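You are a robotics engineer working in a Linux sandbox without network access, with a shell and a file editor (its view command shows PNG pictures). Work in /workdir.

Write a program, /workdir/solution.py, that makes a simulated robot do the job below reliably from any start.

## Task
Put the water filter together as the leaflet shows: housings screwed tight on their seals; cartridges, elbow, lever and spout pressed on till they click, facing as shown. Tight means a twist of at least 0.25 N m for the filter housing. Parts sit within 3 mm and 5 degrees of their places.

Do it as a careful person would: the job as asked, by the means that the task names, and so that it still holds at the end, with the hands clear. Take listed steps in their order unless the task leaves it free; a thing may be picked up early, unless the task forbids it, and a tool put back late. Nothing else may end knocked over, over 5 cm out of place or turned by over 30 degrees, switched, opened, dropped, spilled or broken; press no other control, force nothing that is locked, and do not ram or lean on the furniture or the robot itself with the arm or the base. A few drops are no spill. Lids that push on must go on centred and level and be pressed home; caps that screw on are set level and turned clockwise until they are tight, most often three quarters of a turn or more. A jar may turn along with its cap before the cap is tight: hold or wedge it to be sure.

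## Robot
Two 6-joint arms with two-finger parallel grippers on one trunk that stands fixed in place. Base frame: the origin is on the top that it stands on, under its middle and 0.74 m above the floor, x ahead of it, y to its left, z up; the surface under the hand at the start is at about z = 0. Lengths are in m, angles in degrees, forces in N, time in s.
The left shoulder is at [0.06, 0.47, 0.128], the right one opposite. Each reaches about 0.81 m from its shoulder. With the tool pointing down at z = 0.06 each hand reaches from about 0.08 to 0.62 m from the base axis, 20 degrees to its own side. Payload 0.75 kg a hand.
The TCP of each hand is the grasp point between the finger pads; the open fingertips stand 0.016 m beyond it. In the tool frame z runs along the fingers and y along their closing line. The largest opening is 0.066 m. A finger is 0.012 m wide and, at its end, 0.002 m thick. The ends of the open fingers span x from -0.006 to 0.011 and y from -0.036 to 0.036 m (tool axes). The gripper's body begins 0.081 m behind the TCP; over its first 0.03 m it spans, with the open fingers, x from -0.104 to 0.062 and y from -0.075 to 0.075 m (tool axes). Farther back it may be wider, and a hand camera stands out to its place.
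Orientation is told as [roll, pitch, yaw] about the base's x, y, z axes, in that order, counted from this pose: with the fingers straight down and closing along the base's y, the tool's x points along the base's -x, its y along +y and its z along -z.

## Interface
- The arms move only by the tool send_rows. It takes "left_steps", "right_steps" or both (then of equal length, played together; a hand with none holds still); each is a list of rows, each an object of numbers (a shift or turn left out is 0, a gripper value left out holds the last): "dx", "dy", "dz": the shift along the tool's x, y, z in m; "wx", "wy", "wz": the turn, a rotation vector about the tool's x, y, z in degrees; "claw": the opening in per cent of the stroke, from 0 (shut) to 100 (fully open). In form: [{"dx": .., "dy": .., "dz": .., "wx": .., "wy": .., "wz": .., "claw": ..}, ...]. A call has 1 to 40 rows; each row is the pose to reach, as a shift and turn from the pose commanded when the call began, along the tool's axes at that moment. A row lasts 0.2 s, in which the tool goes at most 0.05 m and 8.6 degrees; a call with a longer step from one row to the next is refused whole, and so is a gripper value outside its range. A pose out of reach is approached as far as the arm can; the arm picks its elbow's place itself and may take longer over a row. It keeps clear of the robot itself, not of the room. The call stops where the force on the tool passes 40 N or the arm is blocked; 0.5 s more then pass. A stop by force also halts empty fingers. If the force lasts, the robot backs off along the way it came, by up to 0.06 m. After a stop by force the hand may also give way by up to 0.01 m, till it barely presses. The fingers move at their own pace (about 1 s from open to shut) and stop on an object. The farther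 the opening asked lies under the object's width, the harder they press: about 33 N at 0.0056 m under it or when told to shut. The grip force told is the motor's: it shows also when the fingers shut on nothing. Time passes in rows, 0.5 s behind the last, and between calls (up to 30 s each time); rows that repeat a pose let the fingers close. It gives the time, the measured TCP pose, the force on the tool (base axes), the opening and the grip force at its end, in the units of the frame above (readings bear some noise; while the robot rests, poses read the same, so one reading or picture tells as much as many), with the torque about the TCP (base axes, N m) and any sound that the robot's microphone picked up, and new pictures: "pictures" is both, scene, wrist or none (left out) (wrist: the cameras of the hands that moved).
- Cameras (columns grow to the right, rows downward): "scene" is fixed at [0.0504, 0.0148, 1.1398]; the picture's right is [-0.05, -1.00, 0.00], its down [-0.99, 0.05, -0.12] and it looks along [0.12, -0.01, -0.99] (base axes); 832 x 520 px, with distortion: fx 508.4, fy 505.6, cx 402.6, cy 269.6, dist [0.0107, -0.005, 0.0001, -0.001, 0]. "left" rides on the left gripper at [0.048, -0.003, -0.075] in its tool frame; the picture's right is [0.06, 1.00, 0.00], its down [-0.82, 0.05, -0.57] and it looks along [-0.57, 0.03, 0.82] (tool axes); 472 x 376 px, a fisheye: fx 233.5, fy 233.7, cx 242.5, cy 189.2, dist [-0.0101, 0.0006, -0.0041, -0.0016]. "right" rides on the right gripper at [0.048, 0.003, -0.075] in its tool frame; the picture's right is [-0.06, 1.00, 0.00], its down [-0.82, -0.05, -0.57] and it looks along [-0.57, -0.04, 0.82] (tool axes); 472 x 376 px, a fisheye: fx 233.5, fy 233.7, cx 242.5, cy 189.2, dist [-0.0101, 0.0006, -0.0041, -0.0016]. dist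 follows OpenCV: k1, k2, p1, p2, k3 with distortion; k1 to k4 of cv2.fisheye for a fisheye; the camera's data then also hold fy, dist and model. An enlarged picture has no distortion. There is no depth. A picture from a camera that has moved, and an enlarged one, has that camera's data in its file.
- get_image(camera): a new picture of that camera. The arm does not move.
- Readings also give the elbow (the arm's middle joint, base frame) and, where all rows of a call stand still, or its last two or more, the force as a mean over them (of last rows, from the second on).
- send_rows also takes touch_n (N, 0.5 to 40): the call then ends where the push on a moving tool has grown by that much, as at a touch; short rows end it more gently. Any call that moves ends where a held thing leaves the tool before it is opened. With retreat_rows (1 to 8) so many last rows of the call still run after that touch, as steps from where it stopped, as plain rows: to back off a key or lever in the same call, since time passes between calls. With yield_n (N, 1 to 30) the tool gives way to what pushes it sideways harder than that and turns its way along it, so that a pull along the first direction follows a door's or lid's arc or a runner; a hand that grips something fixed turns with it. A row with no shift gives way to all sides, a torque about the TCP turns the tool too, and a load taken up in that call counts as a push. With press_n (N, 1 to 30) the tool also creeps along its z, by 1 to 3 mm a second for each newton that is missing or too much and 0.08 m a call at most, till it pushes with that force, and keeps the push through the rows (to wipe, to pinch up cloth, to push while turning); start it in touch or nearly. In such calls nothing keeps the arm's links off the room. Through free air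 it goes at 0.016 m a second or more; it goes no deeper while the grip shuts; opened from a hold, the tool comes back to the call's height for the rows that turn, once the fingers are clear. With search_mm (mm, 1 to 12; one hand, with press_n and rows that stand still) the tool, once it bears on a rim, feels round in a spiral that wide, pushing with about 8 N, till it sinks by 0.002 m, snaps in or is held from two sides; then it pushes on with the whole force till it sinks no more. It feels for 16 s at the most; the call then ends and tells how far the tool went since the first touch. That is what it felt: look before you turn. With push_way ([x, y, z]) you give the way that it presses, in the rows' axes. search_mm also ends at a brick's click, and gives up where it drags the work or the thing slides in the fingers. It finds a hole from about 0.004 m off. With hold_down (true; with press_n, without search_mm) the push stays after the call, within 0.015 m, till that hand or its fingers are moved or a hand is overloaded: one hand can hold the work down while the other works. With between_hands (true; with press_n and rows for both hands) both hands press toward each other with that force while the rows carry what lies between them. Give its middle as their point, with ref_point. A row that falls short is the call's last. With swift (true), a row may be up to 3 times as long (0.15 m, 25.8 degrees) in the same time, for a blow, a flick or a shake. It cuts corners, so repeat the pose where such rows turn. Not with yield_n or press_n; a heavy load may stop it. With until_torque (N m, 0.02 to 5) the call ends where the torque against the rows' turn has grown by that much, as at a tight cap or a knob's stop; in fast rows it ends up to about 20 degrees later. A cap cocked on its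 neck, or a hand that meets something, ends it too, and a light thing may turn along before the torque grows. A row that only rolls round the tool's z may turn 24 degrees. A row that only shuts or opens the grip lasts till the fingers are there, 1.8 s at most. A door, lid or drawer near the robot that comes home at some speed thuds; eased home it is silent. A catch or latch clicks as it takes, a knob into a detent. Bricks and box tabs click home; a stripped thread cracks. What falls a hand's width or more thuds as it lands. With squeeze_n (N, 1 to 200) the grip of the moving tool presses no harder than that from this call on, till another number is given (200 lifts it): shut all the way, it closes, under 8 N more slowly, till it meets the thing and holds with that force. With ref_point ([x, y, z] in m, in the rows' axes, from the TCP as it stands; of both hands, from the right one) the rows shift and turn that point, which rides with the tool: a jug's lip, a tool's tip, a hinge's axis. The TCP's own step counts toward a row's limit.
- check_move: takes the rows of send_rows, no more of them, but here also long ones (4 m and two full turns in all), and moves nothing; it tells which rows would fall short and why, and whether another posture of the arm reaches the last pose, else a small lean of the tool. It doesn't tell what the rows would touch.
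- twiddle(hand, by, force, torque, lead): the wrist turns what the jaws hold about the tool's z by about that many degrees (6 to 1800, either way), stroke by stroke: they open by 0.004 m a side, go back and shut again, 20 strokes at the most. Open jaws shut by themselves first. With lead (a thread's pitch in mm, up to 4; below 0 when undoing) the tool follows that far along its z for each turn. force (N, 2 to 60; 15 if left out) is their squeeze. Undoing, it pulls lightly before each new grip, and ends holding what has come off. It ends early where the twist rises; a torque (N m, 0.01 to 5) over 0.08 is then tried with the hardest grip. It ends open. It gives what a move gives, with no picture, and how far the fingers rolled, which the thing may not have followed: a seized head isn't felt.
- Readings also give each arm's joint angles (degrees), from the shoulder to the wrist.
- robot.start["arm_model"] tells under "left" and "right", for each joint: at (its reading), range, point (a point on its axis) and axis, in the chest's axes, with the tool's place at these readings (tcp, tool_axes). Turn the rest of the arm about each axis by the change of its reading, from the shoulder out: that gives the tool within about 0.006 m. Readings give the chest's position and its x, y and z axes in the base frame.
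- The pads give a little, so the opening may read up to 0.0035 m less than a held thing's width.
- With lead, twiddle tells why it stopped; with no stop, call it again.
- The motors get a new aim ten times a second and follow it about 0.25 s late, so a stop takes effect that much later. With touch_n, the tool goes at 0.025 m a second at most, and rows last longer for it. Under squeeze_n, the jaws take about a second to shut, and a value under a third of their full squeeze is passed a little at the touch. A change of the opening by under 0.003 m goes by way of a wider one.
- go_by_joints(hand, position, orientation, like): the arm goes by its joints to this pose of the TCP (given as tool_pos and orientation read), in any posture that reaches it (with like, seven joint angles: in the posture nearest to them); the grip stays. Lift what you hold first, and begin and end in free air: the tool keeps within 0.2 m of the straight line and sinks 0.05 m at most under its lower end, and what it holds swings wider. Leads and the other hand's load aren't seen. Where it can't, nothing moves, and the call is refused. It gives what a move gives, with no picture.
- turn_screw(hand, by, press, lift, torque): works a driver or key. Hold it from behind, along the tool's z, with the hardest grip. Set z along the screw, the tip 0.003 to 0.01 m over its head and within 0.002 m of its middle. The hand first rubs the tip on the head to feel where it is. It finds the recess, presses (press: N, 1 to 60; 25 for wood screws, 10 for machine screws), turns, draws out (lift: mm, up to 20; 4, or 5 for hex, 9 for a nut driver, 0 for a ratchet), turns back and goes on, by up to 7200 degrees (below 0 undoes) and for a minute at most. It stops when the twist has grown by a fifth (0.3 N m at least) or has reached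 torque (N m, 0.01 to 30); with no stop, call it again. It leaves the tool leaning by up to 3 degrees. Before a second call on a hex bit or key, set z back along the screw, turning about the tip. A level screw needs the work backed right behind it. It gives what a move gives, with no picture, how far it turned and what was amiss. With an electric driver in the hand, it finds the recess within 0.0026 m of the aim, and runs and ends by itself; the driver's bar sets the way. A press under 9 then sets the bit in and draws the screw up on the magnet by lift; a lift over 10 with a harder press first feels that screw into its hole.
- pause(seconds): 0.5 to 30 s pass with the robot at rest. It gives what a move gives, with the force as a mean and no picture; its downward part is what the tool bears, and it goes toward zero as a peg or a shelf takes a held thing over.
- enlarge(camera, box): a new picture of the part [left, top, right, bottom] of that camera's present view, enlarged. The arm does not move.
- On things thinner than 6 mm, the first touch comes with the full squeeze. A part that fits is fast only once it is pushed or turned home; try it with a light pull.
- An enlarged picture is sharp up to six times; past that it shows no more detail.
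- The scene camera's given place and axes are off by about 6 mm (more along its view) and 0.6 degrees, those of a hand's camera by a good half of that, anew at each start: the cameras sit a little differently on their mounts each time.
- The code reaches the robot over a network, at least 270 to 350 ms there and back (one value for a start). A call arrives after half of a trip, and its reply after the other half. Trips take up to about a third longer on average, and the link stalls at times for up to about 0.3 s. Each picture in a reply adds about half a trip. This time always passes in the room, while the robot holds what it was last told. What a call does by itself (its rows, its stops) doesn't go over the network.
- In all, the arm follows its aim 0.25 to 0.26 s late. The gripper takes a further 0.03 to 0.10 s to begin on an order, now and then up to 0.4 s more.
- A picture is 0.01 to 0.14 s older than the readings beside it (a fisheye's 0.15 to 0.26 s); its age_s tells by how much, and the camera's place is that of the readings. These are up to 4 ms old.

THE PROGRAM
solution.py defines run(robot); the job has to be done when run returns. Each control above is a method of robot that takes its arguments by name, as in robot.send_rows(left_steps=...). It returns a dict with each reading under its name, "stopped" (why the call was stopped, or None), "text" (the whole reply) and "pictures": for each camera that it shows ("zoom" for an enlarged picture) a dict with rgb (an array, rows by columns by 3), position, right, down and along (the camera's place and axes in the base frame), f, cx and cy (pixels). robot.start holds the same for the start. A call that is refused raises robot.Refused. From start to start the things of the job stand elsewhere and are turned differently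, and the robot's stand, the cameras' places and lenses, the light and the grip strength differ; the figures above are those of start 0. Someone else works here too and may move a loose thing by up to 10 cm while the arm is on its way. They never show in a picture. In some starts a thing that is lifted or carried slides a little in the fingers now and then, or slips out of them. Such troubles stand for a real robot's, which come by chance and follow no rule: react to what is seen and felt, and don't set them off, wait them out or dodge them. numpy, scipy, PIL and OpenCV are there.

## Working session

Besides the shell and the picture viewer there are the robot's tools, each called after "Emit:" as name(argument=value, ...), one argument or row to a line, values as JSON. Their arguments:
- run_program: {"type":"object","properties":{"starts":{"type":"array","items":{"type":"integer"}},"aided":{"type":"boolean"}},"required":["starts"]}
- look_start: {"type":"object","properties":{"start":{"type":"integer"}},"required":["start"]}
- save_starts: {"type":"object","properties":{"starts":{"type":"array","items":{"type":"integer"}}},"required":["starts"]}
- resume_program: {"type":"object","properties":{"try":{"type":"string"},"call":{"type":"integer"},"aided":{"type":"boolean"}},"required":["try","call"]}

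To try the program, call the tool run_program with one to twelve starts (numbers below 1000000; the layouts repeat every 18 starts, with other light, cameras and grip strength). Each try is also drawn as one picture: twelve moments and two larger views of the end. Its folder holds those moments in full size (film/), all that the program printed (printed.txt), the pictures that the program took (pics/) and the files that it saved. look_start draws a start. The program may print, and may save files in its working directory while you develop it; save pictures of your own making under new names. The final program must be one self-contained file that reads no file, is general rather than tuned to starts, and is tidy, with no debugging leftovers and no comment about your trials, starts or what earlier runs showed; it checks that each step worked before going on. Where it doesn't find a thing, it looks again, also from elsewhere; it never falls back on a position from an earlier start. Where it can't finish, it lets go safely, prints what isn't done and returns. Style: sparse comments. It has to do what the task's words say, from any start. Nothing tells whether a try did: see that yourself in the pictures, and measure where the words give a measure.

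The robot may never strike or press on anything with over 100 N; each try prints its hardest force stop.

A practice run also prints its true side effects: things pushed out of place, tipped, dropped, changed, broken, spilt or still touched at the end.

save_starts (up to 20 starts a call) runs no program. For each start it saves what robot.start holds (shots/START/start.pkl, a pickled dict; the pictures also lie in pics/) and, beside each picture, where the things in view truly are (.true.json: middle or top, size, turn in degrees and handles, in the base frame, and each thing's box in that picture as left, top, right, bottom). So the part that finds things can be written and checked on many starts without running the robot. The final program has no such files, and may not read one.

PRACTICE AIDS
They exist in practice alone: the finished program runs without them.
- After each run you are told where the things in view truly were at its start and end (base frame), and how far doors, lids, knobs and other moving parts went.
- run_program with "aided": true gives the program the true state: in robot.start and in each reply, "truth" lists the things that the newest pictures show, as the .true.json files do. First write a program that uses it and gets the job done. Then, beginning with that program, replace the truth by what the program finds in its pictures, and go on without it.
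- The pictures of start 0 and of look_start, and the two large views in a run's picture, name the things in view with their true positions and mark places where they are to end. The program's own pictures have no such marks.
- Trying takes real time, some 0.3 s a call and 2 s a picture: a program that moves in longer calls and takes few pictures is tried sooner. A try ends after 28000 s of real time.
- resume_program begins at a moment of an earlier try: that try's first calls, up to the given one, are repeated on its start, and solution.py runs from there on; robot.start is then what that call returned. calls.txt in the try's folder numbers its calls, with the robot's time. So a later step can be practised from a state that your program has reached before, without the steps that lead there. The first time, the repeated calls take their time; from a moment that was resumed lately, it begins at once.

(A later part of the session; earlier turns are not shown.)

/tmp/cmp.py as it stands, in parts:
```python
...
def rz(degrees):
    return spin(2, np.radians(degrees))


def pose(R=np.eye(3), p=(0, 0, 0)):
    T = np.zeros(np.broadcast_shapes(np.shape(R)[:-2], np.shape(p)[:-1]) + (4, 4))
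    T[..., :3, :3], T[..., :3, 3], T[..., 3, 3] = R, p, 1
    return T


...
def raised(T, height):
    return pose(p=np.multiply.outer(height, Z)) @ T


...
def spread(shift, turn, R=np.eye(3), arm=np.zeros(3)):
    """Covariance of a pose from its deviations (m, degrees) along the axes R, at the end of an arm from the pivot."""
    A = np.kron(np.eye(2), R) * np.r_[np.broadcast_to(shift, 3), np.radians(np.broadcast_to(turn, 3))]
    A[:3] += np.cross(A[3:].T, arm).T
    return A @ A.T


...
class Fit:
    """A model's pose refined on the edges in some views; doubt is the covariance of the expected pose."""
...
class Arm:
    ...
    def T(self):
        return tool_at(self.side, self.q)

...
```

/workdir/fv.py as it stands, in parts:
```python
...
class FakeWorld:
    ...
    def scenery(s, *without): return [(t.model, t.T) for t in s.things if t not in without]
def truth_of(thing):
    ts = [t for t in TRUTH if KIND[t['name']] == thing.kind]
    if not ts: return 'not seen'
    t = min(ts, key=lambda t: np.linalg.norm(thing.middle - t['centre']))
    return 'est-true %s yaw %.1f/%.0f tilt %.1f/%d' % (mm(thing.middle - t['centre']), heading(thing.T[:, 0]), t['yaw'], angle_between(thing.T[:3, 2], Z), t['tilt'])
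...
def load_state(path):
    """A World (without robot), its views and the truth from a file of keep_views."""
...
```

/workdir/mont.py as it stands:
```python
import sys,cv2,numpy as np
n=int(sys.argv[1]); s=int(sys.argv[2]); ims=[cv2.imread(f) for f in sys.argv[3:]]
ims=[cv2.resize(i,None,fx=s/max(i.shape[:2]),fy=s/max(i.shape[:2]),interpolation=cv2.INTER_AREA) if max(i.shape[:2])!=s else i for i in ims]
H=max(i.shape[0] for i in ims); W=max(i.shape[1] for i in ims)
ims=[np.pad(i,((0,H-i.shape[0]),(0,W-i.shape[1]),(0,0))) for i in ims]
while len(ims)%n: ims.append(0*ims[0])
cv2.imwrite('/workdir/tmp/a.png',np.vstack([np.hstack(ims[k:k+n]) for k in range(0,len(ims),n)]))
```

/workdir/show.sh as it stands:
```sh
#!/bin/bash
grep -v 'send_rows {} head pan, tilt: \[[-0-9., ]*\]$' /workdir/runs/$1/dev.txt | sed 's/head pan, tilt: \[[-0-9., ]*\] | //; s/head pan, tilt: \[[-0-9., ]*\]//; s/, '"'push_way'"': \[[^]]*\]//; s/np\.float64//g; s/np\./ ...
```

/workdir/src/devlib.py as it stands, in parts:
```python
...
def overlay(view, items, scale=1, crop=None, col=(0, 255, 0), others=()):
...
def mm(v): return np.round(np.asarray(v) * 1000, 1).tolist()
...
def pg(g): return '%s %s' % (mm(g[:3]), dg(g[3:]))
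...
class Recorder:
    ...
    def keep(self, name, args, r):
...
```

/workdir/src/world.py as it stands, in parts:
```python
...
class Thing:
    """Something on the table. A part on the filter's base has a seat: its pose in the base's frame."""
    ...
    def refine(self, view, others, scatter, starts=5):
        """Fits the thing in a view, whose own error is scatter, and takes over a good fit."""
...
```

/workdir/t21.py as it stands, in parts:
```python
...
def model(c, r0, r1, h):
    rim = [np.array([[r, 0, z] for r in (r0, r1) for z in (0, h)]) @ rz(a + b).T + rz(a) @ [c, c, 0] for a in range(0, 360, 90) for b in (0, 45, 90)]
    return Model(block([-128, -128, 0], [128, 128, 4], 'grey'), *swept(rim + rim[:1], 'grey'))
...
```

```bash
cd /workdir && cat src/calib.py; ./show.sh 023_start70 | sed -n '/DONE second housing/,$p' | grep -v 'review\|sweep' | cut -c1-200;  ./show.sh 023_start63 | sed -n '/DONE second housing/,$p' | grep -v 'review\|sweep' | cut -c1-200
```

```text
# ---- Calibration

class Reading:
    """What the motors of one arm tell."""

    def __init__(self, side, reply):
        self.side, self.width = side, reply[side + '_gripper_width']
        R = Rotation.from_euler('xyz', reply[side + '_orientation'], degrees=True).as_matrix()
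        self.T = pose(R @ DOWN, reply[side + '_tool_pos'])
        q = np.radians(np.delete(reply[side + '_joint angles'], 2)) * ([-1, 1, 1, -1, 1, -1] if side == 'left' else 1)
        J, miss = jacobian(side, q, self.T[:3, 3]), gap(self.T, tool_at(side, q), self.T[:3, 3])
        weight = np.linalg.inv(spread(0.00005, 0.03))
        self.q = q + np.linalg.solve(J.T @ weight @ J + np.eye(6) / 0.002 ** 2, J.T @ weight @ miss)


class Calibration:
    """A Kalman filter over the joints' zeros, the cameras' mounts and the place of the filter's base."""

    JOINTS = {'left': slice(0, 6), 'right': slice(6, 12)}
    MOUNTS = {'left': slice(12, 18), 'right': slice(18, 24)}
    BASE = slice(24, 27)

    def __init__(self):
        joints, mount = np.radians([1, 0.8, 0.8, 3, 2, 3]), np.r_[[0.003] * 3, np.radians([0.35] * 3)]
        self.x, self.P = np.zeros(27), np.diag(np.r_[joints, joints, mount, mount, 1, 1, 1] ** 2)

    def zeros(self, side):
        return self.x[self.JOINTS[side]]

    def tool(self, reading, x=None):
        return tool_at(reading.side, reading.q + (self.x if x is None else x)[self.JOINTS[reading.side]])

    def camera(self, view, x=None):
        x = self.x if x is None else x
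        mounted = inv(view.reading.T) @ view.told
        return self.tool(view.reading, x) @ nudged(mounted, x[self.MOUNTS[view.side]], mounted[:3, 3])

    def base(self, x=None):
        px, py, yaw = (self.x if x is None else x)[self.BASE]
        return pose(spin(2, yaw), (px, py, 0))

    def put_base(self, T):
        self.x[self.BASE] = T[0, 3], T[1, 3], np.radians(heading(T[:, 0]))
        self.P[self.BASE], self.P[:, self.BASE] = 0, 0
        self.loosen_base(0.03, 6)

    def loosen_base(self, shift, turn):
        self.P[self.BASE, self.BASE] += np.diag([shift, shift, np.radians(turn)]) ** 2

    def expect(self, view, where, model, x):
        """How a thing at where(x) should appear in a view: its pose, and that pose's change with x."""
        seen = [view.T @ inv(self.camera(view, y)) @ where(y) for y in x + np.vstack([0 * x, 1e-5 * np.eye(len(x))])]
        about = apply(seen[0], model.middle)
        return seen[0], np.stack([gap(T, seen[0], about) for T in seen[1:]], 1) * 1e5

    def learn(self, views, where, model, scatter, others=()):
        """Fits a thing that should be at where(x) in views from one place, and learns from a good fit."""
        expected, J = self.expect(views[0], where, model, self.x)
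        S = J @ self.P @ J.T + scatter
        fit = Fit(views, model, expected, S, others)
        miss, fit.good = fit.miss, fit.score > 0.6 and fit.count > 40 and fit.surprise < 40
        if fit.good:
            x = self.x + self.P @ J.T @ np.linalg.solve(S, miss)
            if np.abs(x - self.x).max() > 0.005:
                expected, J = self.expect(views[0], where, model, x)
                S = J @ self.P @ J.T + scatter
                miss = gap(fit.T, expected, apply(expected, model.middle)) + J @ (x - self.x)
            K = self.P @ J.T @ np.linalg.inv(S)
            self.x, self.P = self.x + K @ miss, self.P - K @ (S - fit.doubt) @ K.T
            fit.in_camera = inv(views[0].T) @ fit.T
            for view in views:
                view.T = self.camera(view)
        return fit
[634 1303s] DONE second housing
[634 1303s] PLAN spout right True 0.25 row 7 lean 2 0 yaw 0
[638 1313s]   sight spout 0.94 223 [2.4,-0.4,-2.6] [0.5,0.1,-1.2] est-true [8.0,-2.7,-4.0] yaw -90.8/-90 tilt 2.2/2
[643 1320s]   sight spout 0.95 224 [-0.3,0.0,0.8] [0.0,0.2,0.3] est-true [7.7,-2.7,-3.3] yaw -90.5/-90 tilt 2.0/2
[646 1326s]   width 8.8
[653 1340s]   base 0.93/309 anchor 0.81/194 [0.7,3.3,0.3] [-0.0,-0.3,-0.2]
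[653 1340s]   measure 7 ['0.78/162','0.57/133'] -1 1 [1.5,-1.3,1.6] [0.3,1.0,0.6] est-true [3.2,-4.4,-1.5] yaw 38.6/38 tilt 0.9/0
[662 1354s]   base 0.90/345 anchor 0.80/199 [0.8,3.1,0.1] [-0.0,-0.3,-0.1]
[662 1354s]   measure 7 ['0.60/136','0.80/158'] 1 1 [-0.7,0.3,0.1] [0.1,0.3,0.5] est-true [3.1,-4.1,-2.0] yaw 38.5/38 tilt 0.4/0
[667 1368s]   hover [-0.1,0.7,20.3] [0.3,-0.2,0.1]
[668 1371s]   lowered 0 [0.0,1.3,11.9] [0.3,-0.2,0.1] F [2,4,6] T [-0.27,0.23,0.0] []
[669 1373s] send_rows {} heard: snap
[669 1373s]   press 2 [0.3,0.6,0.0] [-0.1,-0.2,-0.2] F [3,8,15] T [-0.4,0.05,0.0] ['snap']
[675 1378s]   base 0.86/350 anchor 0.82/209 [0.9,3.0,-0.3] [-0.1,-0.2,-0.3]
[675 1378s]   check spout ['0.49/200','0.90/242'] -0.9 tilt 0.3 yaw -6.8 TRUE mid [-0.1,-74.8,117.0] yaw -1 tilt 0
[675 1378s] TROUBLE the spout faces the wrong way
[691 1416s] PLAN spout right True 0.1 row 6 lean 0 0 yaw -0
[695 1424s]   sight spout 0.92 286 [-0.1,2.4,1.4] [-1.1,-0.1,-1.0] est-true [2.6,-4.0,-1.8] yaw 37.0/37 tilt 0.7/0
[699 1429s]   sight spout 0.87 270 [0.4,-0.9,0.6] [-0.5,-0.4,-0.2] est-true [3.0,-4.9,-1.2] yaw 36.8/37 tilt 1.3/0
[702 1435s]   width 9.0
[703 1438s] send_rows {} heard: pop
[709 1445s]   base 0.90/316 anchor 0.86/216 [0.8,2.4,0.1] [-0.0,-0.2,-0.2]
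[709 1445s]   measure 7 ['0.58/149','0.70/239'] 1 1 [-2.6,3.5,-0.2] [1.7,1.6,-0.1] est-true [3.4,-4.2,-1.8] yaw 37.7/37 tilt 2.5/2
[718 1460s]   base 0.89/314 anchor 0.85/220 [0.6,2.2,0.4] [0.0,-0.2,-0.2]
[718 1460s]   measure 7 ['0.55/149','0.69/248'] 1 1 [-0.5,0.3,-0.1] [-0.1,0.3,0.3] est-true [3.2,-3.5,-1.2] yaw 38.3/38 tilt 0.5/0
[719 1468s]   hover [0.1,-0.6,19.6] [-0.4,-0.2,0.1]
[720 1470s]   lowered 0 [0.4,-0.1,9.3] [-0.1,-0.1,-0.1] F [8,19,4] T [-0.26,0.1,0.06] []
[721 1473s] send_rows {} heard: snap
[721 1473s]   press 2 [0.2,-0.1,0.4] [-0.0,-0.1,-0.1] F [1,3,9] T [-0.16,-0.03,0.0] ['snap']
[727 1478s]   base 0.86/361 anchor 0.85/236 [1.2,2.1,0.4] [0.0,-0.2,-0.2]
[727 1478s]   check spout ['0.53/223','0.84/279'] 0.1 tilt 0.5 yaw -0.2 TRUE mid [-0.1,-74.8,117.0] yaw -1 tilt 0
[727 1478s] DONE spout
[731 1494s] END cpu 113.728965385
[600 1274s] DONE second housing
[600 1274s] PLAN spout right True 1.98 row 42 lean 11 12 yaw -0
[604 1288s]   sight spout 0.82 354 [1.4,-0.5,1.3] [-0.3,-3.2,0.9] est-true [3.9,-2.7,0.5] yaw -91.1/-91 tilt 4.4/2
[609 1294s]   sight spout 0.85 351 [1.1,-0.5,-0.9] [-0.4,-3.4,0.4] est-true [5.0,-3.2,-0.3] yaw -90.7/-91 tilt 7.7/2
[612 1301s]   width 8.4
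[619 1316s]   base 0.86/268 anchor 0.82/197 [0.1,-1.4,0.5] [0.1,-0.0,0.2]
[619 1316s]   measure 7 ['0.62/147','0.65/288'] 1 1 [12.8,3.0,-3.2] [1.4,-5.5,-1.1] est-true [-0.6,-1.2,-1.5] yaw 108.1/108 tilt 5.6/6
[628 1329s]   base 0.88/300 anchor 0.85/202 [0.1,-1.3,0.3] [0.1,0.0,0.2]
[628 1329s]   measure 7 ['0.68/308','0.65/149'] -1 1 [-0.2,-0.2,-0.6] [0.0,0.2,-0.1] est-true [0.2,-0.9,-0.9] yaw 108.6/109 tilt 0.4/0
[633 1343s]   hover [0.5,0.0,22.3] [0.2,-0.0,0.0]
[634 1345s]   lowered 0 [0.6,-0.3,4.5] [-0.1,0.1,0.1] F [11,23,5] T [-0.32,0.2,0.05] []
[635 1347s]   press 2 [0.9,0.4,0.7] [0.4,-0.2,0.3] F [9,20,8] T [-0.42,0.23,0.02] []
[636 1350s] send_rows {} heard: snap
[636 1350s]   press 5 [0.4,-0.3,-0.2] [-0.0,-0.0,-0.2] F [-4,-13,4] T [0.27,-0.13,0.04] ['snap']
[637 1352s] TROUBLE out of the right arm's reach
[652 1384s] STROKE left 6 0 1.6
[655 1390s]   sight spout 0.74 296 [0.9,2.8,0.4] [3.3,-1.6,0.3] est-true [0.8,1.1,-1.8] yaw 108.8/109 tilt 3.6/0
[663 1402s]   sight spout 0.95 176 [0.7,-2.7,0.6] [-2.1,-0.5,-0.0] est-true [1.5,-1.6,-1.2] yaw 108.8/109 tilt 2.3/0
[666 1408s]   width 9.2
[671 1414s]   base 0.84/335 anchor 0.84/335 [-0.4,-1.4,0.3] [-0.1,0.1,0.1]
[671 1414s]   check spout ['0.89/237'] 1.2 tilt 0.5 yaw -0.0 TRUE mid [-0.4,-74.9,117.0] yaw 0 tilt 0
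[671 1414s] DONE spout
[674 1424s] END cpu 99.190246518
```

```bash
cd /workdir && ./show.sh 023_start17 | sed -n '/DONE second seal/,/DONE elbow/p' | grep -v 'review\|sweep' | cut -c1-220; ./show.sh 023_start71 | sed -n '/DONE second seal/,/DONE elbow/p' | grep -v 'review\|sweep' | cut -c1-220
```

```text
[157 346s] DONE second seal
[157 346s] PLAN elbow left True 3.31 row 35 lean 46 60 yaw -0
[161 358s]   sight elbow 0.85 236 [-0.1,-1.0,-1.7] [-0.2,0.5,0.8] est-true [-7.1,-4.2,-1.4] yaw -74.4/-75 tilt 105.3/106
[166 364s]   sight elbow 0.96 230 [0.4,-0.6,-0.4] [-0.6,-0.2,-0.2] est-true [-6.7,-4.8,-1.8] yaw -74.6/-75 tilt 105.3/106
[167 367s] send_rows {} stopped in row 6 (left hand): the force on the tool passed its limit at 42 N (the readings are from after the stop); the commanded pose is now the measured one
[167 367s] TROUBLE the left arm was stopped in row 6 (left hand): the force on the tool passed its limit at 42 N (the readings are from after the stop); the commanded pose is now the measured one
[181 400s] PLAN elbow left False 3.41 row 2 lean 5 15 yaw -85
[184 406s]   sight elbow 0.94 238 [1.9,0.5,1.1] [0.2,-0.1,1.2] est-true [-4.3,-2.8,-0.8] yaw -74.7/-75 tilt 105.4/106
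[188 411s]   sight elbow 0.88 233 [-0.1,-0.1,0.0] [0.2,-0.1,0.2] est-true [-4.4,-2.9,-0.8] yaw -74.4/-75 tilt 105.5/106
[190 416s]   width 33.3
[209 452s]   rank elbow ['1.00/0.81'] (True,'est-true [-4.8,-3.1,0.9] yaw -149.6/-150 tilt 90.0/90')
[209 452s]   rank elbow ['0.59/0.82','0.93/0.81','0.47/0.45','0.58/0.42','0.60/0.38'] (True,'est-true [-5.4,-3.1,0.8] yaw -149.6/-150 tilt 90.1/90')
[209 452s]   inspect elbow True est-true [-5.4,-3.1,0.8] yaw -149.6/-150 tilt 90.1/90
[209 452s] PLAN elbow left True 1.16 row 10 lean 30 60 yaw -0
[213 463s]   sight elbow 0.77 220 [1.9,0.4,0.6] [0.3,0.1,0.0] est-true [-3.5,-2.7,1.4] yaw -149.6/-150 tilt 89.9/90
[219 471s]   sight elbow 0.72 208 [0.1,0.1,-0.1] [0.0,0.0,-0.0] est-true [-3.4,-2.7,1.3] yaw -149.6/-150 tilt 89.9/90
[225 481s]   width 33.0
[232 495s]   base 0.77/274 anchor 0.96/567 [-0.1,1.6,0.2] [0.5,0.5,0.3]
[232 495s]   measure 1 ['0.97/66','0.91/120'] 1 1 [1.4,0.1,-0.4] [-0.2,-0.0,-0.9] est-true [-3.1,-3.6,-0.4] yaw -64.6/-65 tilt 0.8/1
[239 502s]   base 0.79/259 anchor 0.96/563 [0.2,1.6,-0.2] [0.5,0.4,0.3]
[239 502s]   measure 1 ['0.95/67','0.91/122'] 1 1 [-0.3,-0.2,0.1] [0.0,0.1,-0.0] est-true [-3.5,-3.4,0.0] yaw -63.5/-64 tilt 0.2/0
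[241 507s]   hover [0.4,-0.1,20.1] [-0.2,-0.3,0.0]
[242 510s]   lowered 0 [0.2,-0.5,10.7] [-0.8,-0.1,0.1] F [2,0,9] T [0.11,0.09,-0.16] []
[243 512s]   lowered 1 [0.1,0.7,2.8] [0.3,-0.0,0.1] F [-7,9,3] T [-0.1,0.15,-0.01] []
[244 514s] send_rows {} heard: snap
[244 514s]   press 2 [0.1,0.5,-0.4] [0.2,0.2,0.0] F [-1,4,12] T [0.06,-0.1,0.22] ['snap']
[250 518s]   base 0.83/452 anchor 0.96/555 [-0.7,1.4,0.2] [0.5,0.5,0.4]
[250 518s]   check elbow ['0.94/59','0.95/169'] 0.2 tilt 0.5 yaw -0.3 TRUE mid [-80.0,-47.7,55.0] yaw 0 tilt 0
[250 518s] DONE elbow
[154 341s] DONE second seal
[154 341s] PLAN elbow left False 9.05 row 2 lean 5 15 yaw -20
[158 358s]   sight elbow 0.95 238 [1.3,2.2,1.7] [0.2,-0.1,-0.2] est-true [-3.5,-1.4,-1.5] yaw -74.5/-75 tilt 105.2/106
[165 367s]   sight elbow 0.92 234 [-0.0,-0.2,0.5] [0.3,0.0,0.2] est-true [-3.5,-1.7,-1.0] yaw -74.3/-75 tilt 105.3/106
[170 376s]   width 33.3
[189 410s]   rank elbow ['1.00/0.93'] (True,'est-true [-4.3,-0.7,0.5] yaw -83.4/-84 tilt 90.0/90')
[189 410s]   rank elbow ['0.50/0.92','0.95/0.92','0.59/0.54','0.53/0.48','0.49/0.48'] (True,'est-true [-4.3,-0.2,0.6] yaw -83.3/-84 tilt 89.8/90')
[189 410s]   inspect elbow True est-true [-4.3,-0.7,0.5] yaw -83.4/-84 tilt 90.0/90
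[189 410s] PLAN elbow left True 1.49 row 10 lean 30 60 yaw 0
[193 418s]   sight elbow 0.95 216 [0.2,0.9,0.8] [0.6,0.1,-0.2] est-true [-4.1,0.2,1.2] yaw -83.6/-84 tilt 90.0/90
[199 425s]   sight elbow 0.88 210 [-0.1,0.0,0.1] [-0.1,0.1,0.1] est-true [-4.2,0.2,1.4] yaw -83.5/-84 tilt 89.9/90
[204 434s]   width 33.3
[211 447s]   base 0.82/329 anchor 0.97/524 [0.5,1.4,-0.1] [0.2,0.6,0.5]
[211 447s]   measure 1 ['0.96/67','0.82/160'] 1 1 [0.9,1.1,-0.8] [1.0,-0.0,-0.4] est-true [-3.6,-1.9,-0.7] yaw -63.7/-64 tilt 0.8/1
[217 453s]   base 0.75/275 anchor 0.95/495 [0.5,1.1,-0.5] [0.3,0.5,0.5]
[217 453s]   measure 1 ['0.97/66','0.84/147'] 1 1 [-0.2,0.6,-0.1] [0.2,0.1,0.0] est-true [-2.9,-3.0,0.6] yaw -63.9/-64 tilt 0.3/0
[222 463s]   hover [-0.3,0.3,20.0] [0.1,-0.2,0.0]
[223 466s]   lowered 0 [0.1,-0.1,7.2] [0.2,-0.1,-0.1] F [1,0,3] T [0.07,0.08,-0.21] []
[224 468s] send_rows {} heard: snap
[224 468s]   press 2 [0.2,0.1,-0.6] [0.0,-0.0,-0.1] F [1,2,8] T [0.0,0.22,-0.27] ['snap']
[230 472s]   base 0.83/466 anchor 0.96/533 [0.3,0.6,-0.1] [0.3,0.6,0.5]
[230 472s]   check elbow ['1.00/58','0.95/170'] 0.3 tilt 0.4 yaw -0.3 TRUE mid [-80.0,-47.7,55.0] yaw 0 tilt 0
[230 472s] DONE elbow
```

```bash
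cd /workdir && cat fv.py dev.py | head -90; ls runs/023_start67/*.pkl runs/023_start65/*.pkl; cat t28.py
```

```text
# offline helpers for the survey views
from dev import *
def note(*a):
    if VERBOSE: print(*a)
VERBOSE = True; EXTRA = {}
def snap(*a): pass
def keep_views(*a): pass
def load_views(path):
    raw, things, truth, *more = pickle.load(open(path, 'rb')); EXTRA.clear(); EXTRA.update(*more)
    views = []
    for rgb, gain, side, T, f, fy, centre, fisheye, k, bl in raw:
        v = View.__new__(View)
        v.rgb, v.side, v.T, v.f, v.fy, v.centre, v.fisheye, v.k = rgb, side, T, f, fy, centre, fisheye, k
        g = gain if len(bl) == 6 and not any(r[7] for r in raw) else balance(rgb, gain) if fisheye else g
        v.image = rgb.astype(np.float32) * np.float32(g)
        ms = [hand_model(0.066)], [hand_model(0.066), FOREARM, UPPER_ARM]
        ms = ms[1] * 2 if len(bl) == 6 else ms[0] + ms[1] if side == 'left' else ms[1] + ms[0]
        v.blockers = list(zip(ms, bl)); views.append(v)
    return views, things, truth
class FakeWorld:
    def __init__(s, things):
        s.things = []; s.refuted = []; s.walls = (0.56, 0.58); s.arms = {}
        for kind, T, seat in things:
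            t = Thing(kind, T); t.seat = seat; s.things.append(t)
    def all(s, kind): return [t for t in s.things if t.kind == kind]
    def scenery(s, *without): return [(t.model, t.T) for t in s.things if t not in without]
def truth_of(thing):
    ts = [t for t in TRUTH if KIND[t['name']] == thing.kind]
    if not ts: return 'not seen'
    t = min(ts, key=lambda t: np.linalg.norm(thing.middle - t['centre']))
    return 'est-true %s yaw %.1f/%.0f tilt %.1f/%d' % (mm(thing.middle - t['centre']), heading(thing.T[:, 0]), t['yaw'], angle_between(thing.T[:3, 2], Z), t['tilt'])
class Stub:
    class Refused(Exception): pass
def log_views(run, upto=10**6):
    log = load_log(run); r = Stub(); r.start = log[0]; w = World(r); out = []; truth = {}
    for n, d in enumerate(log[:upto + 1]):
        for side in SHOULDER:
            if side + '_tool_pos' in d: w.readings[side] = Reading(side, d)
        if n and d['pics']:
            (c, p), = d['pics'].items(); p = load_pic(run, p); side = d['args']['camera']
            if c != 'zoom': w.gains[side] = balance(p['rgb'], w.gains.get(side))
            out.append(w.view(p, side))
        if d['pics']:
            for t in d.get('truth') or []: truth[t['name'], tuple(t['centre'])] = t
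    return w, out, list(truth.values())
class FakeReading:
    def __init__(s, side, q, width, T): s.side, s.q, s.width, s.T = side, q, width, T
_START = pickle.load(open('/workdir/shots/0/start.pkl', 'rb'))
def load_state(path):
    """A World (without robot), its views and the truth from a file of keep_views."""
    views, things, truth = load_views(path); e = dict(EXTRA)
    r = Stub(); r.start = _START; w = World(r)
    w.calibration.x, w.calibration.P, w.walls, w.spot = e['x'], e['P'], e['walls'], e['spot']
    for (kind, T, seat), u in zip(things, e['unsure']):
        t = Thing(kind, T); t.seat, t.unsure = seat, u; w.things.append(t)
    for side, v in e['readings'].items():
        w.readings[side] = FakeReading(side, *v)
        if e['held'][side]:
            a = w.arms[side]; i, a.grip, a.row = e['held'][side]; a.held = w.things[i]
    for v in views:
        if len(v.blockers) == 6:
            for k, side in ((0, 'left'), (3, 'right')): v.blockers[k] = hand_model(round(w.readings[side].width, 4)), v.blockers[k][1]
    w.enclose(0); w.begun = True; TRUTH[:] = truth
    return w, views, e
TRUTH = []
import dev as _dev
_dev.note, _dev.snap, _dev.keep_views, _dev.truth_of = note, snap, keep_views, truth_of
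import json, pickle, glob, sys, os, time
ALL = 'kin cam solid parts fit calib arm grasp world plan find job'
for f in os.environ.get('MODS', ALL).split():
    if os.path.exists(f'/workdir/src/{f}.py'): exec(compile(open(f'/workdir/src/{f}.py').read(), f'/workdir/src/{f}.py', 'exec'))
exec(open('/workdir/src/devlib.py').read())
def shot(i): return pickle.load(open(f'/workdir/shots/{i}/start.pkl', 'rb'))
def truth(i):
    th = {}
    for c in ['scene', 'left', 'right']:
        for t in json.load(open(f'/workdir/shots/{i}/pics/000_{c}.true.json'))['things']:
            th[(t['name'], tuple(t['centre']))] = t
    return list(th.values())
def load_log(d):
    out = []
    with open(f'/workdir/runs/{d}/log.pkl', 'rb') as f:
        while True:
            try: out.append(pickle.load(f))
            except Exception: return out
def load_pic(d, p):
    return dict(p, rgb=cv2.imread(f'/workdir/runs/{d}/' + p['file'])[..., ::-1].copy())
def grid(ims, n, size=None):
    if size: ims = [fitto(i, *size) for i in ims]
    H = max(i.shape[0] for i in ims); W = max(i.shape[1] for i in ims)
runs/023_start65/hand0101.pkl
runs/023_start65/hand0108.pkl
runs/023_start65/hand0139.pkl
runs/023_start65/hand0148.pkl
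runs/023_start65/hand0177.pkl
runs/023_start65/hand0183.pkl
runs/023_start65/hand0255.pkl
runs/023_start65/hand0263.pkl
runs/023_start65/hand0298.pkl
runs/023_start65/hand0305.pkl
runs/023_start65/hand0339.pkl
runs/023_start65/hand0348.pkl
runs/023_start65/hand0358.pkl
runs/023_start65/hand0390.pkl
runs/023_start65/hand0396.pkl
runs/023_start65/hand0412.pkl
runs/023_start65/hand0527.pkl
runs/023_start65/hand0536.pkl
runs/023_start65/hand0551.pkl
runs/023_start65/hand0699.pkl
runs/023_start65/hand0704.pkl
runs/023_start65/hand0713.pkl
runs/023_start65/hand0721.pkl
runs/023_start65/hand0730.pkl
runs/023_start65/log.pkl
runs/023_start65/near0069.pkl
runs/023_start65/near0079.pkl
runs/023_start65/near0675.pkl
runs/023_start65/views0060.pkl
runs/023_start67/hand0096.pkl
runs/023_start67/hand0102.pkl
runs/023_start67/hand0135.pkl
runs/023_start67/hand0142.pkl
runs/023_start67/hand0169.pkl
runs/023_start67/hand0176.pkl
runs/023_start67/hand0229.pkl
runs/023_start67/hand0235.pkl
runs/023_start67/hand0263.pkl
runs/023_start67/hand0271.pkl
runs/023_start67/hand0306.pkl
runs/023_start67/hand0313.pkl
runs/023_start67/hand0348.pkl
runs/023_start67/hand0354.pkl
runs/023_start67/hand0368.pkl
runs/023_start67/hand0471.pkl
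runs/023_start67/hand0480.pkl
runs/023_start67/hand0495.pkl
runs/023_start67/log.pkl
runs/023_start67/near0066.pkl
runs/023_start67/near0076.pkl
runs/023_start67/near0648.pkl
runs/023_start67/near0657.pkl
runs/023_start67/near0753.pkl
runs/023_start67/near0762.pkl
runs/023_start67/near0814.pkl
runs/023_start67/near0949.pkl
runs/023_start67/near0998.pkl
runs/023_start67/state0626.pkl
runs/023_start67/state0763.pkl
runs/023_start67/state0871.pkl
runs/023_start67/state0978.pkl
runs/023_start67/state1086.pkl
runs/023_start67/views0057.pkl
runs/023_start67/views0639.pkl
runs/023_start67/views0669.pkl
runs/023_start67/views0688.pkl
runs/023_start67/views0714.pkl
runs/023_start67/views0743.pkl
runs/023_start67/views0774.pkl
runs/023_start67/views0786.pkl
runs/023_start67/views0804.pkl
runs/023_start67/views0843.pkl
runs/023_start67/views0870.pkl
runs/023_start67/views0882.pkl
runs/023_start67/views0894.pkl
runs/023_start67/views0911.pkl
runs/023_start67/views0940.pkl
runs/023_start67/views0977.pkl
runs/023_start67/views0988.pkl
runs/023_start67/views1009.pkl
runs/023_start67/views1029.pkl
runs/023_start67/views1056.pkl
runs/023_start67/views1085.pkl
runs/023_start67/views1096.pkl
runs/023_start67/views1107.pkl
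runs/023_start67/views1126.pkl
# benchmark of find_in_hand on saved views
import fv, dev, sys
from fv import *
from multiprocessing import Pool
def one(f):
    w, views, e = load_state(f); said = []
    dev.note = lambda *a: said.append(' '.join(map(str, a[1:-1])))
    arm = [a for a in w.arms.values() if a.held][0]; th = arm.held
    if sys.argv[2] != 'all' and th.kind not in sys.argv[2].split(','): return None
    t0 = time.process_time()
    try: find_in_hand(w, arm, views, 0.003); ok = True
    except Trouble: ok = False
    ts = [t for t in e['seen'] if KIND[t['name']] == th.kind]; b = [t for t in e['seen'] if KIND[t['name']] == 'base']
    if not ts or not b: return None
    t = min(ts, key=lambda t: np.linalg.norm(th.middle - t['centre'])); base, = w.all('base')
    err = apply(inv(base.T), th.middle) - apply(inv(true_pose(b[0])), t['centre'])
    yaw = 0 if th.kind in ROUND else (heading(th.T[:, 0]) - heading(base.T[:, 0]) - t['yaw'] + b[0]['yaw'] + 180) % 360 - 180
    return f, th.kind, ok, err * 1000, yaw, said[-1], time.process_time() - t0
if __name__ == '__main__':
    out = [r for r in Pool(2).map(one, sorted(glob.glob(f'runs/{sys.argv[1]}/hand*.pkl'))) if r]
    for kind in GRASPS:
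        rs = [r for r in out if r[1] == kind]
        if not rs: continue
        E = np.array([r[3] for r in rs]); print(kind, len(rs), 'median', np.median(E, 0).round(1), 'p90 xy', np.percentile(np.linalg.norm(E[:, :2], axis=1), 90).round(1), 'cpu %.1f' % np.mean([r[6] for r in rs]))
        for r in rs:
            if not r[2] or np.linalg.norm(r[3][:2]) > 3.5 or abs(r[3][2]) > 3.5 or abs(r[4]) > 5: print('    ', r[0][9:], r[2], r[3].round(1), round(r[4]), r[5])
```

```bash
cd /workdir && cat > t33.py <<'E'
import fv, dev, sys
from fv import *
ims=[]; keep=[]
for f in ('runs/023_start67/near0753.pkl','runs/023_start67/near0762.pkl','runs/023_start65/near0675.pkl'):
    w, views, e = load_state(f); th = w.things[e['index']]; others = w.scenery(th)
    best=None
    for roll in (-60,-30,0,30,60):
      for dz in (0,-0.005):
        t=Thing('spout', raised(th.T @ pose(rz(roll), th.model.middle - rz(roll) @ th.model.middle),dz)); t.doubt=spread(0.005,[8,8,8])
        fits=[t.refine(v,others,spread(0.001,0.3),5) for v in views*2][3:]
        q=np.mean([x.score for x in fits])
        if best is None or q>best[0]: best=q,t,roll,[round(x.score,2) for x in fits]
    q,t,roll,s=best; print(f,roll,s,truth_of(t), np.round(t.T[2,:3],2))
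    for v in views:
        fit=Fit([v],t.model,t.T,spread(0.002,1),others); print('  ',round(fit.score,2),pg(fit.miss),mm(dev.SWELL))
        ims.append(overlay(v,[(t.model,fit.T)],1,20,others=others)); keep.append((v,fit.T,others))
for k,i in enumerate(ims): cv2.imwrite('tmp/s%d.png'%k,i[...,::-1])
pickle.dump([(v.__dict__|{'blockers':[]},T) for v,T,o in keep],open('tmp/spoutviews.pkl','wb'))
E
OMP_NUM_THREADS=1 python t33.py && python mont.py 3 800 tmp/s2.png tmp/s0.png tmp/s5.png tmp/s6.png tmp/s7.png tmp/s8.png
```

```text
runs/023_start67/near0753.pkl 0 [np.float64(0.46), np.float64(0.51), np.float64(0.63)] est-true [3.6, 3.3, -7.3] yaw 78.8/74 tilt 90.0/94 [-0.76 -0.65  0.  ]
   0.49 [0.3, 0.1, 3.1] [0.1, -2.2, 1.0] -0.2
   0.5 [0.1, -0.2, 1.1] [-0.0, 0.3, -0.4] 1.0
   0.62 [-0.3, -0.1, -1.8] [0.2, 0.6, -0.1] 0.7
runs/023_start67/near0762.pkl 0 [np.float64(0.68), np.float64(0.43), np.float64(0.34)] est-true [-0.5, 7.9, 5.3] yaw -19.7/74 tilt 109.0/94 [-0.95  0.03 -0.32]
   0.67 [-0.2, 0.1, 0.5] [-0.2, -0.2, -0.1] 1.5
   0.44 [0.1, -2.0, 0.9] [-0.9, -0.7, 2.1] 0.3
   0.33 [-0.5, 1.5, 1.1] [-0.4, -0.4, -0.5] -0.1
runs/023_start65/near0675.pkl 0 [np.float64(0.55), np.float64(0.63), np.float64(0.72)] est-true [-0.9, 4.5, -2.7] yaw -164.4/-164 tilt 92.9/93 [ 1.   -0.   -0.05]
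   0.55 [1.2, 0.4, 0.3] [0.7, -0.9, 0.2] 0.2
   0.64 [-1.4, -0.5, -1.7] [0.4, 0.1, -0.3] 1.1
   0.73 [-0.8, -0.3, 2.5] [-0.8, -0.1, -0.2] 0.6
```

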